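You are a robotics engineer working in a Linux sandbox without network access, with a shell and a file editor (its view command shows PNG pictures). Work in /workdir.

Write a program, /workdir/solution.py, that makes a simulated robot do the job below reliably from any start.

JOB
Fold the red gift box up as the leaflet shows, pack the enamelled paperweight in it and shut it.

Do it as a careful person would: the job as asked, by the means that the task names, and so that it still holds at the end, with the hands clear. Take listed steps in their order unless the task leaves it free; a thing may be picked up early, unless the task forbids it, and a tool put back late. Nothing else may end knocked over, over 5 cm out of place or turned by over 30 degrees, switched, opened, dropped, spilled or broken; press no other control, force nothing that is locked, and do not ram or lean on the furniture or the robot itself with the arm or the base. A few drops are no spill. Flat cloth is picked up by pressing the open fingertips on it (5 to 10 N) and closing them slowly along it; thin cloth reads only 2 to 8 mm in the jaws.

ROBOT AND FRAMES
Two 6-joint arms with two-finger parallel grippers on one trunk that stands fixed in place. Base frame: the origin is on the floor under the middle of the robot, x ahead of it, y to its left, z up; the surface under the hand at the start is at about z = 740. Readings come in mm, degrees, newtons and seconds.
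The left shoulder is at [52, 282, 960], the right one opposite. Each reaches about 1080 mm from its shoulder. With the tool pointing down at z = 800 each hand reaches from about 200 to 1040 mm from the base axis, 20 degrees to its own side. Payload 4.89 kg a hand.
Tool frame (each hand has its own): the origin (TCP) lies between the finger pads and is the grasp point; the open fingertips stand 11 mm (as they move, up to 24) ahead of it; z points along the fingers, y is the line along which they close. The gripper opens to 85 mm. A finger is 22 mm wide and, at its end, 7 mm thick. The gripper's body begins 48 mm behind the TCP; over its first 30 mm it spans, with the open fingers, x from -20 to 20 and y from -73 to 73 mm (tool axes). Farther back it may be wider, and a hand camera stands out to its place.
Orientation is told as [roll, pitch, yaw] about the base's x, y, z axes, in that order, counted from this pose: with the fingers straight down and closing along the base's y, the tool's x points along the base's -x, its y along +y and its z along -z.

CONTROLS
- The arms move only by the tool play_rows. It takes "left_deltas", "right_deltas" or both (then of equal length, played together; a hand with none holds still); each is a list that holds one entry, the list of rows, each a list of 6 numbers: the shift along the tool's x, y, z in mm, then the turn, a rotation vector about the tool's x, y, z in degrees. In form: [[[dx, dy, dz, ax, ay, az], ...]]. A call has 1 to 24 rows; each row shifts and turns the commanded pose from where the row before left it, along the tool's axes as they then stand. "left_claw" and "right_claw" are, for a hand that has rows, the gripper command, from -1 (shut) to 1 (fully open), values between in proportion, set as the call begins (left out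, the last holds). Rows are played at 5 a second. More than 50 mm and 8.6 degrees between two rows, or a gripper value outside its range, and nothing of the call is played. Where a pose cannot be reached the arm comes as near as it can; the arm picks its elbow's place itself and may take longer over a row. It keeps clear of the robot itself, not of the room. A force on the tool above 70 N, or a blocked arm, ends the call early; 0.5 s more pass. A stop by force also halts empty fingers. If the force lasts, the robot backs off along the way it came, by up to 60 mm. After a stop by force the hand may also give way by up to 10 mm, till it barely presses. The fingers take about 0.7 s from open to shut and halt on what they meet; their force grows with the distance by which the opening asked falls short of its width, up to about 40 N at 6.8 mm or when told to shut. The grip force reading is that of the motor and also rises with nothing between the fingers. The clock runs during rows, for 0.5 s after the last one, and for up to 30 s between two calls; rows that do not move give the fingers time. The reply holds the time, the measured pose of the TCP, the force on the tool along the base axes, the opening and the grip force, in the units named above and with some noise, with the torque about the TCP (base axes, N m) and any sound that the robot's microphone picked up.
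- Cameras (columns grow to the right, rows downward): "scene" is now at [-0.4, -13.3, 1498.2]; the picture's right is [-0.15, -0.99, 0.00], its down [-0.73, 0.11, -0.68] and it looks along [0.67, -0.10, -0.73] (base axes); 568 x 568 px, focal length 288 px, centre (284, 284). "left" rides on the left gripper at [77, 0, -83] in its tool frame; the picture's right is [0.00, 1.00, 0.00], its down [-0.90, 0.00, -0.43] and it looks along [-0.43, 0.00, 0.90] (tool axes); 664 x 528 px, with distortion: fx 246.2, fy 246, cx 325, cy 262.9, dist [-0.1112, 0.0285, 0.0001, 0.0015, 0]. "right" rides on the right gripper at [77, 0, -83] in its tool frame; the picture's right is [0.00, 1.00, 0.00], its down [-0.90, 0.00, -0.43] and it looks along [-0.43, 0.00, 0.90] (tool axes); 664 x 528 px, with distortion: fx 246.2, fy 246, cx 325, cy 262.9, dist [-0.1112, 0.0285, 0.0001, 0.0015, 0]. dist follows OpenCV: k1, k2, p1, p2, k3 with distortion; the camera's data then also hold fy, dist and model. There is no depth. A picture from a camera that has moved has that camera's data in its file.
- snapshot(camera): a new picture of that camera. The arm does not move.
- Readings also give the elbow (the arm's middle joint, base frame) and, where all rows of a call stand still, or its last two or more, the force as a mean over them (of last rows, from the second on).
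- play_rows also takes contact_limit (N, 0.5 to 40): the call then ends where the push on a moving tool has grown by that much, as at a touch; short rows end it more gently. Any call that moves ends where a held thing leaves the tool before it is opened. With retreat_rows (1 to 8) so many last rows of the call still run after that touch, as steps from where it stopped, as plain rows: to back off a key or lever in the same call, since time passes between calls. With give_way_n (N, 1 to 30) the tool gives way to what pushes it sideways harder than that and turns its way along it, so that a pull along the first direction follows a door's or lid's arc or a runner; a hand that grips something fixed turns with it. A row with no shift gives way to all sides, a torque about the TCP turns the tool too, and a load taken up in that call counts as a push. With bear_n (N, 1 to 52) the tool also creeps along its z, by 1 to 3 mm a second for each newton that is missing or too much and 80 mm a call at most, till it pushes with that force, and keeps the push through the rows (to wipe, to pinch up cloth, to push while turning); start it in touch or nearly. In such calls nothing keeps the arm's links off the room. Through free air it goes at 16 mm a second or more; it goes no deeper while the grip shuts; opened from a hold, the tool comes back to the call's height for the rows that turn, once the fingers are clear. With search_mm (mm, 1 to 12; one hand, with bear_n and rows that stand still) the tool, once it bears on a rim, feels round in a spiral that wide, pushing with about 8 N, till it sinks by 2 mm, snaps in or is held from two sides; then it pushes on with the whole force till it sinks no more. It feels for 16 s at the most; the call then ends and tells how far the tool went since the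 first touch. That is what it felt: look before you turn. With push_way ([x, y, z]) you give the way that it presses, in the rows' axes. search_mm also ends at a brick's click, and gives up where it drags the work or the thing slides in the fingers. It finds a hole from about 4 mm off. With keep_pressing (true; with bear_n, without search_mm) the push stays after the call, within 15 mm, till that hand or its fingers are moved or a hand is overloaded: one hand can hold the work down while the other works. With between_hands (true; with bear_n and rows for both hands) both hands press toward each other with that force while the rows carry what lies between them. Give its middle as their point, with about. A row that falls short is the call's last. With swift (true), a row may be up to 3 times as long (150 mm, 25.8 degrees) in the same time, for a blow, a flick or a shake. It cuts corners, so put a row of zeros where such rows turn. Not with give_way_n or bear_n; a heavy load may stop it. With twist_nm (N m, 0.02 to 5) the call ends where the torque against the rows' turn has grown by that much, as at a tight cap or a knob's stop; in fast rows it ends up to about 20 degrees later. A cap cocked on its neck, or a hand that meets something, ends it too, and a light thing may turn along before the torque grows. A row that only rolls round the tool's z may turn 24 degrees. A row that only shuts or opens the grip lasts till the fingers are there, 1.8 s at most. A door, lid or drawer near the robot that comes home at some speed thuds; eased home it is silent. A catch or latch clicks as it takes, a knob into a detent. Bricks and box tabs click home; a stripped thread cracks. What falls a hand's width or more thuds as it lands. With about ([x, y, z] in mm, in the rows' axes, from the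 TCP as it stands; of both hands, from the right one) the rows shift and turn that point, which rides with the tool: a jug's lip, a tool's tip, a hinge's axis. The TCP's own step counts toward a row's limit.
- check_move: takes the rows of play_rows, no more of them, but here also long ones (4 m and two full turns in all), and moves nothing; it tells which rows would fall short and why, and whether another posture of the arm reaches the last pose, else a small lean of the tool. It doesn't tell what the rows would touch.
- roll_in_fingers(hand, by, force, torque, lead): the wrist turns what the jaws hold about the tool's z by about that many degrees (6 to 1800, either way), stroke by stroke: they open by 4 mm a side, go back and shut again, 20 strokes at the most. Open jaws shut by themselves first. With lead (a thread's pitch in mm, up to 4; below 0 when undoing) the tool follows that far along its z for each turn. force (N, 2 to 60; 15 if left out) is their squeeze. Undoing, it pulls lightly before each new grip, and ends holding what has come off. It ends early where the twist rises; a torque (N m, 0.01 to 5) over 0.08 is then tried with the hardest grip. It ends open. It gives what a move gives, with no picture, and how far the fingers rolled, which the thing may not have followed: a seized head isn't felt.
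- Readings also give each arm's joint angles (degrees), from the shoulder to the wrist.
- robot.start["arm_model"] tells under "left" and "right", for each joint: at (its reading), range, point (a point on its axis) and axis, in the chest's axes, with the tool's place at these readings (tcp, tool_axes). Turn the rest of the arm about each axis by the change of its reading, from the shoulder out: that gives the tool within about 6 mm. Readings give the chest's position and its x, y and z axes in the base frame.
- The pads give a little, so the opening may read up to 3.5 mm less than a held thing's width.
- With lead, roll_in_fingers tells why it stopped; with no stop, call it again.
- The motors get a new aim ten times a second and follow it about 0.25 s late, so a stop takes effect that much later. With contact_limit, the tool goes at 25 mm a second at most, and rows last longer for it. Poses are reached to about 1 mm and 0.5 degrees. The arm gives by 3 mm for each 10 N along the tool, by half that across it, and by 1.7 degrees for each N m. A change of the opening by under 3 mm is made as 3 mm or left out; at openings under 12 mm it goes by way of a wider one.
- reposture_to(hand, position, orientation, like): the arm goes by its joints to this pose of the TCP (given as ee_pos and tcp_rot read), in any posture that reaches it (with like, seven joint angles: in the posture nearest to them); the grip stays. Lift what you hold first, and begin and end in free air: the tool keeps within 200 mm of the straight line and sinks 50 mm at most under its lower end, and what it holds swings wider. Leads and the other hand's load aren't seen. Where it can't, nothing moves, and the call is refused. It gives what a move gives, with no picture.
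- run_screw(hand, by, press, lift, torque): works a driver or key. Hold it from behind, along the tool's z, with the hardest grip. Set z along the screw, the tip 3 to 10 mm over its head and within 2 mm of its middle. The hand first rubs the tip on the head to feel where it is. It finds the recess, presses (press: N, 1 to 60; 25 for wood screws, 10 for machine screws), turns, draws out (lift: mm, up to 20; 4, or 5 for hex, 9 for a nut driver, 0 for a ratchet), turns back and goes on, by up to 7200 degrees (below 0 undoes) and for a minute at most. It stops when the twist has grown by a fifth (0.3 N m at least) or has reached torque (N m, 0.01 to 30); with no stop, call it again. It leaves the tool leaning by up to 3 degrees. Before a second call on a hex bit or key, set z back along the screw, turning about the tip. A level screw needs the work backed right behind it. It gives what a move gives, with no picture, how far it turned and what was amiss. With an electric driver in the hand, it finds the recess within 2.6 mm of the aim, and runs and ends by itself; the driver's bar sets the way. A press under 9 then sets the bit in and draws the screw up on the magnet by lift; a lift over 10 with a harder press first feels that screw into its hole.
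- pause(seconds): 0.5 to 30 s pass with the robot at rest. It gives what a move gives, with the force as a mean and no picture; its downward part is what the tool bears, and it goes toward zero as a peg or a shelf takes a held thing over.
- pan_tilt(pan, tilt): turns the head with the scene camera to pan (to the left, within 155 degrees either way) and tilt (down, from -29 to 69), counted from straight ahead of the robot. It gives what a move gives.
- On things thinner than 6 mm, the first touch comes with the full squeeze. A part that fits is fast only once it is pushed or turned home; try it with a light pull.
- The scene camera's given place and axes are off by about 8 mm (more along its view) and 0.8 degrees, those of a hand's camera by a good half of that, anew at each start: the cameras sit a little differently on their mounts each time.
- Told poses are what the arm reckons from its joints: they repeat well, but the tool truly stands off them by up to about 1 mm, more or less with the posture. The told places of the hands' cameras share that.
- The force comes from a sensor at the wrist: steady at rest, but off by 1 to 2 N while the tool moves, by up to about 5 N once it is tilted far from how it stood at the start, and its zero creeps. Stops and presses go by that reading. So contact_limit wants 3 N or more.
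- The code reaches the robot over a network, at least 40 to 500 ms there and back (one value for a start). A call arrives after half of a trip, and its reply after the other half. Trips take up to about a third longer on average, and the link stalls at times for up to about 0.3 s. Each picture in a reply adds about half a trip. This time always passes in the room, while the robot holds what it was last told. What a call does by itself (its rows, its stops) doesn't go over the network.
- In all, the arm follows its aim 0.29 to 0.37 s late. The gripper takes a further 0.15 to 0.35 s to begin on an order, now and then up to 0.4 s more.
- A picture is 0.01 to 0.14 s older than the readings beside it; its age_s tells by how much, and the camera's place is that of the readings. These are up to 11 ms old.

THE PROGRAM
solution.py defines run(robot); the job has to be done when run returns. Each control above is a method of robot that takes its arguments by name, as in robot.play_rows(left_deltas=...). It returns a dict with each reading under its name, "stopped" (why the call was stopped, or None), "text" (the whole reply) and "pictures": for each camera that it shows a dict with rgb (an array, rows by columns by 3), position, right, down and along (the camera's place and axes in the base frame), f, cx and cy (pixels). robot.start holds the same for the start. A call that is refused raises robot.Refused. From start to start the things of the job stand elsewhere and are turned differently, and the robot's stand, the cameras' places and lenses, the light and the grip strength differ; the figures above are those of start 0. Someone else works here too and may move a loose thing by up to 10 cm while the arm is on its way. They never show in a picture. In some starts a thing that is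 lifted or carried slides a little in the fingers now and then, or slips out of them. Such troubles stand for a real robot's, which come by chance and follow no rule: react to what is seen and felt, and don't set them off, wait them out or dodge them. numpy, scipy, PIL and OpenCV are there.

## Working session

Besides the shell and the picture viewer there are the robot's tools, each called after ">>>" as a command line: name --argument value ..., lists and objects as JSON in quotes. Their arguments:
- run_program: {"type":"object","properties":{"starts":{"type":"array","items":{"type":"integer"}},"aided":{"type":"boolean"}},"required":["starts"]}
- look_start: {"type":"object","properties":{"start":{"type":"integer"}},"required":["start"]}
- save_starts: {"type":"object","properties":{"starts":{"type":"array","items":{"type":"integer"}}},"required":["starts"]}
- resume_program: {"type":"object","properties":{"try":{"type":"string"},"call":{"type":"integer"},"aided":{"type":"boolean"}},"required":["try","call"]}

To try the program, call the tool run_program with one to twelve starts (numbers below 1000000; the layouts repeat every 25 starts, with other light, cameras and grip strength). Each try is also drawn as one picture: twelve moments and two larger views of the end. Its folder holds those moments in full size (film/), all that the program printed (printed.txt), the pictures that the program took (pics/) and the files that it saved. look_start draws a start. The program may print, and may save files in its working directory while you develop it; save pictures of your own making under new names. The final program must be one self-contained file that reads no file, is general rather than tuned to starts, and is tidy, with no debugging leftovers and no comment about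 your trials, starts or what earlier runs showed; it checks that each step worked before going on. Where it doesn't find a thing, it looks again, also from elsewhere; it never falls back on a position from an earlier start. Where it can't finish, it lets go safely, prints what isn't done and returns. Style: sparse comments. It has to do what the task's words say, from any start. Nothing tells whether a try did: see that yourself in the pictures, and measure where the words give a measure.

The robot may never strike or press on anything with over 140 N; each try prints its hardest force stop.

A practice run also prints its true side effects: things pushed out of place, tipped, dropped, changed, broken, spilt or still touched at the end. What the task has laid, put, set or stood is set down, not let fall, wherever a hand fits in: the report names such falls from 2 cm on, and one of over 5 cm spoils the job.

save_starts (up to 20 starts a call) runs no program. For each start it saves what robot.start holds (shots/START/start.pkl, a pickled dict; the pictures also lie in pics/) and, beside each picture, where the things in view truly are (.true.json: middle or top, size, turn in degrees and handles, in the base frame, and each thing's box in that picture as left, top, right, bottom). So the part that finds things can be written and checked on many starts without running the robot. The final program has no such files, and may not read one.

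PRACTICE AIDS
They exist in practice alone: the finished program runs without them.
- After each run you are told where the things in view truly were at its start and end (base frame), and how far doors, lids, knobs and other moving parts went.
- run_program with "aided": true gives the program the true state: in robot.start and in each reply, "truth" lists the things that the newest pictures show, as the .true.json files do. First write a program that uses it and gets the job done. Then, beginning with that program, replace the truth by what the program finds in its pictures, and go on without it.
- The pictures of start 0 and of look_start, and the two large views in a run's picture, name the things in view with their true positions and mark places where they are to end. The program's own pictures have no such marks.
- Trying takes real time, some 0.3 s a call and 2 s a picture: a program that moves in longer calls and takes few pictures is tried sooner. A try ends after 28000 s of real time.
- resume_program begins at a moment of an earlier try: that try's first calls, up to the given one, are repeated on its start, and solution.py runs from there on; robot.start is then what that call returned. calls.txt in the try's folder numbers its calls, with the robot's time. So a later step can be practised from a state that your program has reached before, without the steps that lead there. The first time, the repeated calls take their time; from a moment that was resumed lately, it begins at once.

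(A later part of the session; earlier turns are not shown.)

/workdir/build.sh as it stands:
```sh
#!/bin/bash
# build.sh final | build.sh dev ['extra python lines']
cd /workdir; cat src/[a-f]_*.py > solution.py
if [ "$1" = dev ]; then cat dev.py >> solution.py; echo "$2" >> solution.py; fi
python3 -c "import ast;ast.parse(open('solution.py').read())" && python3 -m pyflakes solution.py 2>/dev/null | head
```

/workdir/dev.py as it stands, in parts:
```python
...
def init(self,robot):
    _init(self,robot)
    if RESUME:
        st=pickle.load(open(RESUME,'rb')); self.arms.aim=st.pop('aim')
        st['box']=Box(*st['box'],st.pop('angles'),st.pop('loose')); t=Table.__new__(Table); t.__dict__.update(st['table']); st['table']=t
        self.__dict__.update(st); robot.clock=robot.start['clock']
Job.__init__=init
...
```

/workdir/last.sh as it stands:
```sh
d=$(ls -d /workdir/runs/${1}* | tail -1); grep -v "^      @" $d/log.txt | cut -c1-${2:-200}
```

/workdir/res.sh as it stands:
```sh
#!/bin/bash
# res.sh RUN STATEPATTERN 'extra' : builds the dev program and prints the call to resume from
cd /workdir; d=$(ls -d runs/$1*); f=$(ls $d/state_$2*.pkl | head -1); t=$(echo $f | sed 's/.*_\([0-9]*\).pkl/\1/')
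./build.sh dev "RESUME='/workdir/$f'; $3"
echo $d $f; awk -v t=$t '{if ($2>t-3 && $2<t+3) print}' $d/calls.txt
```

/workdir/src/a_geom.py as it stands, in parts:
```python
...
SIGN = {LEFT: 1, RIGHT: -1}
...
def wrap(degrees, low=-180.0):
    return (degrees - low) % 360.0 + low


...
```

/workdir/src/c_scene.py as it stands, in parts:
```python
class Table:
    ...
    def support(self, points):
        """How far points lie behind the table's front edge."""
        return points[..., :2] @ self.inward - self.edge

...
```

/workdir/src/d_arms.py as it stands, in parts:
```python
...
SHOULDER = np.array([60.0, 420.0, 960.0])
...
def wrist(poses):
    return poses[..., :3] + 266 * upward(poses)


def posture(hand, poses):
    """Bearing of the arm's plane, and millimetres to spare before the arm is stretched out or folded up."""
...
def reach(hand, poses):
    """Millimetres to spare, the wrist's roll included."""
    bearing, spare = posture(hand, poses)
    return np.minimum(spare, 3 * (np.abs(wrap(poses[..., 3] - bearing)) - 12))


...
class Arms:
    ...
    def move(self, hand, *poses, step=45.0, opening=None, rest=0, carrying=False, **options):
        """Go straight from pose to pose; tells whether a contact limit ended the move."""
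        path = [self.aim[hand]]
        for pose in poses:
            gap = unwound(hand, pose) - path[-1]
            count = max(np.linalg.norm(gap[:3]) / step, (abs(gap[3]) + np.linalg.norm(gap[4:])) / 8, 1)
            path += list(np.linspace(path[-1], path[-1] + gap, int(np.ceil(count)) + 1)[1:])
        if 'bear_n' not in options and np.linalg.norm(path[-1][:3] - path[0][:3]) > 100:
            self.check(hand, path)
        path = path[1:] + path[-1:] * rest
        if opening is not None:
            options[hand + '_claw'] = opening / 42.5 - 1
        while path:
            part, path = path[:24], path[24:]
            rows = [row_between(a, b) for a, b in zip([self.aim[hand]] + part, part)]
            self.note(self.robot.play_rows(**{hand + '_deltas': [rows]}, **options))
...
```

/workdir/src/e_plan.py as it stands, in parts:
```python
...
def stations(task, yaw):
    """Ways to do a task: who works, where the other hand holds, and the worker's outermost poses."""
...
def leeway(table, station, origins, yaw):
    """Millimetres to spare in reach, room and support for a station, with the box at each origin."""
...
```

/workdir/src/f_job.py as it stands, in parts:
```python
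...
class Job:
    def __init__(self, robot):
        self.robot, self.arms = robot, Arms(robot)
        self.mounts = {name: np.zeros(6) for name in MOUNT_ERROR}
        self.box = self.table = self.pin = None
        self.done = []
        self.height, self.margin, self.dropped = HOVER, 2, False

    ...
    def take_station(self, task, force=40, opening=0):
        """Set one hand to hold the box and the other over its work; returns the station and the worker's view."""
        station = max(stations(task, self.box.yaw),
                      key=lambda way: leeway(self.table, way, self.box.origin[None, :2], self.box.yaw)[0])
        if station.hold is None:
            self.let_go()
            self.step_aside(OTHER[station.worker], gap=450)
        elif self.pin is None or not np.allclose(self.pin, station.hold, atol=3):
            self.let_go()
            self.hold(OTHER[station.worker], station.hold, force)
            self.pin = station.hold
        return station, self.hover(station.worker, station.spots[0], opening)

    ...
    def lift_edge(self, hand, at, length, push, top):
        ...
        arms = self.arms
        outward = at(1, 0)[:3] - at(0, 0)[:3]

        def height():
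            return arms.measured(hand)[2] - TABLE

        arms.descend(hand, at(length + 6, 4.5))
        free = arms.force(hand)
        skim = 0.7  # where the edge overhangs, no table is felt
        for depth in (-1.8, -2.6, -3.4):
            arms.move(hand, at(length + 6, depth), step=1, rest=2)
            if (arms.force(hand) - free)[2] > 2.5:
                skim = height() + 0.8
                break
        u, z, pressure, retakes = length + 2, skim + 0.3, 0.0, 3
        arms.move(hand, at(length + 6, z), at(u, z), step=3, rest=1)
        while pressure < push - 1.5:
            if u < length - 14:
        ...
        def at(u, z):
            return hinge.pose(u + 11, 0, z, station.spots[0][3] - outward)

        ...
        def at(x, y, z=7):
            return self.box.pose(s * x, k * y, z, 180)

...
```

```bash
cd /workdir && cat > tmp/e10.py <<'EOF'
import sys; sys.path.insert(0,'tmp'); from ed import *
sub(F,"        skim = 0.7  # where the edge overhangs, no table is felt\n",
"""        # A panel that juts far over the table's edge droops.
        skim = 0.7 if self.table.support(at(length - 11, 0)) > -20 else -5
""")
sub(D,"""    bearing, spare = posture(hand, poses)
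    return np.minimum(spare, 3 * (np.abs(wrap(poses[..., 3] - bearing)) - 12))""",
"""    bearing, spare = posture(hand, poses)
    apart = np.linalg.norm(wrist(poses)[..., :2] - SHOULDER[:2] * [1, -SIGN[hand]], axis=-1)
    return np.min([spare, apart - 310, 3 * (np.abs(wrap(poses[..., 3] - bearing)) - 12)], 0)""")
sub(D,'"""Millimetres to spare, the wrist\'s roll included."""','"""Millimetres to spare, the other shoulder and the wrist\'s roll included."""')
sub(D,"np.linalg.norm(path[-1][:3] - path[0][:3]) > 100","np.linalg.norm(wrist(path[-1]) - wrist(path[0])) > 100")
sub(F,"""        station = max(stations(task, self.box.yaw),
                      key=lambda way: leeway(self.table, way, self.box.origin[None, :2], self.box.yaw)[0])
""","""        def merit(way):
            spare = leeway(self.table, way, self.box.origin[None, :2], self.box.yaw)[0]
            return spare > 0, -self.tried.count((task, way.worker)), spare

        station = max(stations(task, self.box.yaw), key=merit)
        self.tried.append((task, station.worker))
""")
sub(F,"        self.done = []\n","        self.done, self.tried = [], []\n")
EOF
python3 tmp/e10.py; timeout 570 python3 tmp/t14.py 9 11 12 17 18; ./res.sh 071_start21 side- "STOP_AFTER='side-'"
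```

```text
9: [795. 111.]44 C[608. 230.]-5(r148) C[608. 230.]-10(r223) C[648. 210.]5(r202)
11: [510. 108.]-10
12: [392.   3.]16 C[472.  50.]-10(r157)
17: [381. 146.]-39 S[378.  92.] C[392.  70.]-20(r80) C[464. 300.]-5(r47)
18: [457. 141.]-37 C[528. 160.]0(r109)
runs/071_start21 runs/071_start21/state_side-_130.pkl
70 127.7 s play_rows
71 129.6 s play_rows
72 129.7 s snapshot
73 131.6 s check_move
```

```bash
cd /workdir && sed -i "s/self.__dict__.update(st); robot.clock/st.pop('floor',None); self.__dict__.update(st); robot.clock/" dev.py && ./res.sh 071_start21 side- "STOP_AFTER='side-'" >/dev/null
```

```text
(no output)
```

>>> resume_program --try "071_start21" --call 72 --aided true

```text
start 21: the program ran to its end; ended at 236 s after 48 calls; force stops 0; side effects: gift is still touched; picture: runs/072_start21/film.png
truly, at the start (base frame, mm): red gift box middle [860.0, 49.0, 741.0], turned 129.0 degrees; enamelled paperweight middle [837.0, -332.0, 751.0], turned 128.0 degrees; red gift box inside top [859.0, 48.0, 743.0], turned 129.0 degrees; red gift box right lid wing middle [676.0, 32.0, 741.0], turned to 0.0 degrees (shut 90.0, open 0.0); red gift box right back ear middle [729.0, 88.0, 741.0], turned to 0.0 degrees (shut 90.0, open 0.0); red gift box left lid wing middle [805.0, -127.0, 741.0], turned to 0.0 degrees (shut 90.0, open 0.0); red gift box lid flap middle [689.0, -89.0, 741.0], turned to 0.0 degrees (shut 90.0, open 0.0); red gift box right side middle [789.0, 137.0, 741.0], turned to 0.0 degrees (shut 90.0, open 0.0); red gift box lid middle [743.0, -46.0, 741.0], turned to -0.0 degrees (shut 90.0, open 0.0)
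truly, at the end (base frame, mm): red gift box middle [730.0, 53.0, 741.0], turned -10.0 degrees; enamelled paperweight middle [837.0, -332.0, 751.0], turned 128.0 degrees; red gift box inside top [730.0, 55.0, 743.0], turned -10.0 degrees; red gift box right side middle [821.0, 36.0, 763.0], turned to 86.9 degrees (shut 90.0, open 0.0); red gift box front wall middle [716.0, -24.0, 742.0], turned to 0.1 degrees (shut 90.0, open 0.0); red gift box back wall middle [744.0, 130.0, 741.0], turned to 0.2 degrees (shut 90.0, open 0.0); red gift box right front ear middle [813.0, -43.0, 763.0], turned to -12.9 degrees (shut 90.0, open 0.0); red gift box wall top middle [712.0, -48.0, 742.0], turned to 0.0 degrees (shut 90.0, open 0.0); red gift box right back ear middle [841.0, 111.0, 762.0], turned to -12.9 degrees (shut 90.0, open 0.0); red gift box left side middle [639.0, 70.0, 763.0], turned to 86.6 degrees (shut 90.0, open 0.0); red gift box inner wall middle [707.0, -72.0, 742.0], turned to -0.0 degrees (shut 90.0, open 0.0); red gift box left front ear middle [619.0, -7.0, 763.0], turned to -12.5 degrees (shut 90.0, open 0.0); red gift box left back ear middle [648.0, 147.0, 762.0], turned to -12.4 degrees (shut 90.0, open 0.0); red gift box lid middle [757.0, 202.0, 742.0], turned to -0.0 degrees (shut 90.0, open 0.0); red gift box right lid wing middle [859.0, 186.0, 742.0], turned to 0.3 degrees (shut 90.0, open 0.0); red gift box left lid wing middle [657.0, 223.0, 742.0], turned to 0.2 degrees (shut 90.0, open 0.0)
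truly, parts that move: red gift box right lid wing turns from 90 (shut) to 0 (open) degrees: 0 at the start, 0 to 0.3 on the way, 0.3 at the end; red gift box right back ear turns from 90 (shut) to 0 (open) degrees: 0 at the start, -27.9 to 0.2 on the way, -12.9 at the end; red gift box left lid wing turns from 90 (shut) to 0 (open) degrees: 0 at the start, 0 to 0.2 on the way, 0.2 at the end; red gift box lid flap turns from 90 (shut) to 0 (open) degrees: 0 at the start, 0 to 0 on the way, -0 at the end; red gift box right side turns from 90 (shut) to 0 (open) degrees: 0 at the start, 0 to 146.3 on the way, 86.9 at the end; red gift box lid turns from 90 (shut) to 0 (open) degrees: -0 at the start, -0 to 0.1 on the way, -0 at the end; red gift box back wall turns from 90 (shut) to 0 (open) degrees: -0 at the start, -0 to 0.2 on the way, 0.2 at the end; red gift box front wall turns from 90 (shut) to 0 (open) degrees: -0 at the start, -0 to 0.1 on the way, 0.1 at the end

s+=87 fe+=-13 be+=-13 s-=87 fe-=-12 be-=-12
```

```bash
cd /workdir && grep "@" runs/072_start21/log.txt | tail -22 | cut -c1-100; ./res.sh 071_start12 back_wall ""
```

```text
      @23 r [24.9 -0.4 16.2] F[ 1.4 -1.4  2.9] w0 
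      @24 r [25.5 -0.3  9.3] F[ 1.5 -0.5  2.4] w0 
      @25 r [25.4 -0.2  6.9] F[-7.4 -6.2 33.9] w0 
      @26 r [25.4 -0.2  6.8] F[-4.3 -3.1 38.7] w0 
      @28 l [-151.8    0.5  130.9] F[-0.4  0.2  0. ] w0 
      @30 l [-152.    -0.5   59.4] F[-0.2  0.2  0.5] w0 
      @31 l [-152.    -0.7    4.8] F[-0.3  0.2  0.6] w0 
      @32 l [-152.5    0.5   -1.8] F[-0.4  0.2  0.4] w0 
      @33 l [-152.1    0.4   -2.2] F[-0.5  0.2  0.7] w0 
      @34 l [-151.5    0.4   -3.7] F[-0.5  0.6  0.8] w0 
      @35 l [-147.9    0.    -5. ] F[-0.6 -0.4  0.4] w0 
      @36 l [-146.6    0.2   -4.3] F[-0.3  0.   0.4] w0 
      @37 l [-144.9   -0.1   -5.3] F[-3.7 -0.1  1.3] w0 
      @38 l [-144.8   -0.1   -5.3] F[-6.4  0.2  0.8] w0 
      @39 l [-144.7   -0.    -5.7] F[-12.3   0.7   1.3] w0 
      @40 l [-144.3    0.1   -5.6] F[-14.4   0.6   0.6] w0 
      @41 l [-128.2   -0.1   24.2] F[-7.1  0.4  3. ] w0 s-=52
      @42 l [-152.6    0.5   41.9] F[-0.3  0.4  0.5] w0 s-=22
      @43 l [-153.1    0.1    4.2] F[0.1 0.2 0.6] w0 
      @44 l [-74.    0.9  21.3] F[-7.9  0.6 10.6] w0 s-=144 fe-=-19 be-=-19
      @46 l [-111.4    0.7   34.4] F[0.3 0.3 0.7] w0 s-=87 fe-=-12 be-=-12
      @47 l [-111.6    1.7  129.4] F[0.2 0.4 0.1] w0 
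runs/071_start12 runs/071_start12/state_back_wall_421.pkl
227 419.0 s play_rows
228 420.7 s play_rows
229 420.9 s snapshot
230 421.3 s check_move
231 423.3 s play_rows
```

>>> resume_program --try "071_start12" --call 229 --aided true

```text
start 12: the program ran to its end; ended at 814 s after 230 calls; force stops 0; side effects: none; picture: runs/073_start12/film.png
truly, at the start (base frame, mm): red gift box middle [392.0, 5.0, 741.0], turned 17.0 degrees; enamelled paperweight middle [424.0, -205.0, 751.0], turned -6.0 degrees; red gift box inside top [392.0, 6.0, 743.0], turned 17.0 degrees; box leaflet middle [702.0, 27.0, 873.0], turned -109.0 degrees; red gift box right back ear middle [477.0, 113.0, 741.0], turned to 0.0 degrees (shut 90.0, open 0.0); red gift box right lid wing middle [444.0, 182.0, 741.0], turned to 0.0 degrees (shut 90.0, open 0.0); red gift box right side middle [500.0, 39.0, 741.0], turned to 0.0 degrees (shut 90.0, open 0.0); red gift box inner wall middle [430.0, -117.0, 741.0], turned to -0.0 degrees (shut 90.0, open 0.0); red gift box right front ear middle [524.0, -38.0, 741.0], turned to -0.0 degrees (shut 90.0, open 0.0); red gift box back wall middle [369.0, 80.0, 741.0], turned to -0.0 degrees (shut 90.0, open 0.0); red gift box wall top middle [423.0, -94.0, 741.0], turned to -0.0 degrees (shut 90.0, open 0.0); red gift box lid middle [347.0, 149.0, 741.0], turned to -0.0 degrees (shut 90.0, open 0.0); red gift box lid flap middle [327.0, 215.0, 741.0], turned to 0.0 degrees (shut 90.0, open 0.0); red gift box front wall middle [416.0, -70.0, 741.0], turned to -0.0 degrees (shut 90.0, open 0.0)
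truly, at the end (base frame, mm): red gift box middle [473.0, 53.0, 741.0], turned -11.0 degrees; enamelled paperweight middle [473.0, 55.0, 754.0], turned -10.0 degrees; red gift box inside top [473.0, 55.0, 743.0], turned -11.0 degrees; red gift box left back ear middle [417.0, 119.0, 763.0], turned to 89.3 degrees (shut 90.0, open 0.0); red gift box back wall middle [484.0, 110.0, 763.0], turned to 86.9 degrees (shut 90.0, open 0.0); red gift box left lid wing middle [390.0, 74.0, 770.0], turned to 95.5 degrees (shut 90.0, open 0.0); red gift box lid middle [475.0, 61.0, 786.0], turned to 91.6 degrees (shut 90.0, open 0.0); red gift box right back ear middle [549.0, 93.0, 763.0], turned to 89.3 degrees (shut 90.0, open 0.0); red gift box left side middle [383.0, 71.0, 763.0], turned to 89.5 degrees (shut 90.0, open 0.0)
truly, parts that move: red gift box right back ear turns from 90 (shut) to 0 (open) degrees: 0 at the start, -27.9 to 158.3 on the way, 89.3 at the end; red gift box right lid wing turns from 90 (shut) to 0 (open) degrees: 0 at the start, 0 to 166.3 on the way, 96 at the end; red gift box right side turns from 90 (shut) to 0 (open) degrees: 0 at the start, 0 to 146.4 on the way, 89.9 at the end; red gift box inner wall turns from 90 (shut) to 0 (open) degrees: -0 at the start, -0.8 to 108.7 on the way, 94.8 at the end; red gift box right front ear turns from 90 (shut) to 0 (open) degrees: -0 at the start, -27.9 to 158.9 on the way, 89.5 at the end; red gift box back wall turns from 90 (shut) to 0 (open) degrees: -0 at the start, -0.1 to 91.6 on the way, 86.9 at the end; red gift box wall top turns from 90 (shut) to 0 (open) degrees: -0 at the start, -0.5 to 98.4 on the way, 84.2 at the end; red gift box lid turns from 90 (shut) to 0 (open) degrees: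 -0 at the start, -2.2 to 91.6 on the way, 91.6 at the end

fw=89 wt=84 iw=95 bw=87 l=92 fl=88 s+=90 fe+=90 be+=89 w+=96 s-=90 fe-=90 be-=89 w-=96
```

```bash
cd /workdir && ./last.sh 073 170 | sed 's/| true.*//' | grep -v "^   weight"
```

```text
* back wall [420.9-464] box[395.   6.]17 est bw=45 
     l8:122/0.98 d1 err[ 0.4 -1.4]0.3 ; l24:71/0.97 d3 err[0.9 0.9]0.1 bw+1 l+0
* wing+ [464.0-529] box[395.   7.]18 est s+=90 w+=100 
     r29:122/0.92 d1 err[0.7 0.2]-0.0 bw-0 l-0 ; l38:85/0.92 d0 err[ 0.2 -0.4]0.0 bw-1 l+1 ; l58:111/0.90 d2 err[0.1 1. ]0.4 bw+1 l+1
   carry [395.   7.]18 -> [472.  60.]-10       @63 l [162.8 395.5 199.5] F[-1.  -0.4  0.2] w70 
got [472.  60.]-10
   STOP stopped in row 5 (left hand): the held thing left the tool; the commanded pose is now the measured one
* wing- [529.2-630] box[473.  61.]-10 est s-=90 w-=104 
     r68:113/0.97 d3 err[0.7 0.3]-0.2 bw-2 l+3 ; r78:104/0.96 d1 err[0.2 0.3]-0.2 bw-0 l+1 ; r82:137/0.90 d1 err[0.6 0.1]-0.0 bw+1 l-3 ; l91:143/0.77 d2 err[0.4 1.5]-0.1 
* flap [630.4-662] box[476.  61.]-12 est bw=42 l=0 fl=57 
     l115:94/0.90 d5 err[1.5 1.2]0.9 bw-0 l-0 ; l129:45/1.00 d2 err[0.8 1.1]0.2 bw+2 l-1
* pack [662.1-737] box[473.  59.]-12 est  
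     r134:102/0.97 d3 err[1.6 0.3]0.6 bw+6 l-9 ; r166:120/0.92 d1 err[ 0.9 -0.2]0.5 bw+6 l-9 ; r187:136/0.96 d1 err[ 0.5 -0.4]0.3 bw+6 l-9
* shut [737.3-808] box[473.  52.]-11 est bw=84 l=93 
     r190:93/0.91 d1 err[0.7 0.5]0.2 bw+2 l-5 ; l199:117/0.92 d1 err[0.9 0.5]-0.2 bw-3 l+3 ; r227:81/0.89 d11 err[ 0.7 -1.2]0.6 bw-47 l-88
```

```bash
cd /workdir && cp -r src old/src_073 && ./build.sh dev ""; cat runs/05[1-5]*/log.txt runs/07*/log.txt | grep -v "^ \|^\*\|^got" | cut -c1-70 | sort | uniq -c | sort -rn | head -30
```

```text
      5 wing+: right hand out of reach, approached as far as the arm can: row 
      5 side-: the edge slipped off the fingertip
      5 back wall: right hand out of reach, approached as far as the arm can: 
      4 wing-: left hand out of reach, approached as far as the arm can: row 1
      4 pack: the paperweight has moved
      4 front wall: the box is not seen where it should be
      3 pack: stopped in row 5 (left hand): the force on the tool passed its l
      3 front wall: the edge slipped off the fingertip
      2 side-: stopped in row 5 (left hand): the force on the tool passed its 
      2 front ear+: the side+ stands at only 62 degrees
      2 front ear+: the fingers missed the side wall
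      2 Not done: pack, shut
      1 wing-: left hand out of reach, approached as far as the arm can: row 2
      1 side-: the fingertip found no edge
      1 side+: the edge slipped off the fingertip
      1 pack: the paperweight is not seen where it should be
      1 pack: stopped in row 16 (right hand): the held thing left the tool; th
      1 pack: stopped in row 11 (right hand): the held thing left the tool; th
      1 pack: right hand out of reach, approached as far as the arm can: row 1
      1 pack: left hand out of reach, approached as far as the arm can: row 3 
      1 front ear+: the side+ stands at only 63 degrees
      1 The hands could not be parked: right hand out of reach, approached as 
      1 The hands could not be parked: left hand out of reach, approached as f
      1 Not done: wing-, flap, pack, shut
      1 Not done: wing+, wing-, flap, pack, shut
      1 Not done: front wall, back wall, wing+, wing-, flap, pack, shut
      1 Not done: front ear+, front ear-, back ear+, back ear-, front wall, ba
      1 Not done: back wall, wing+, wing-, flap, pack, shut
```

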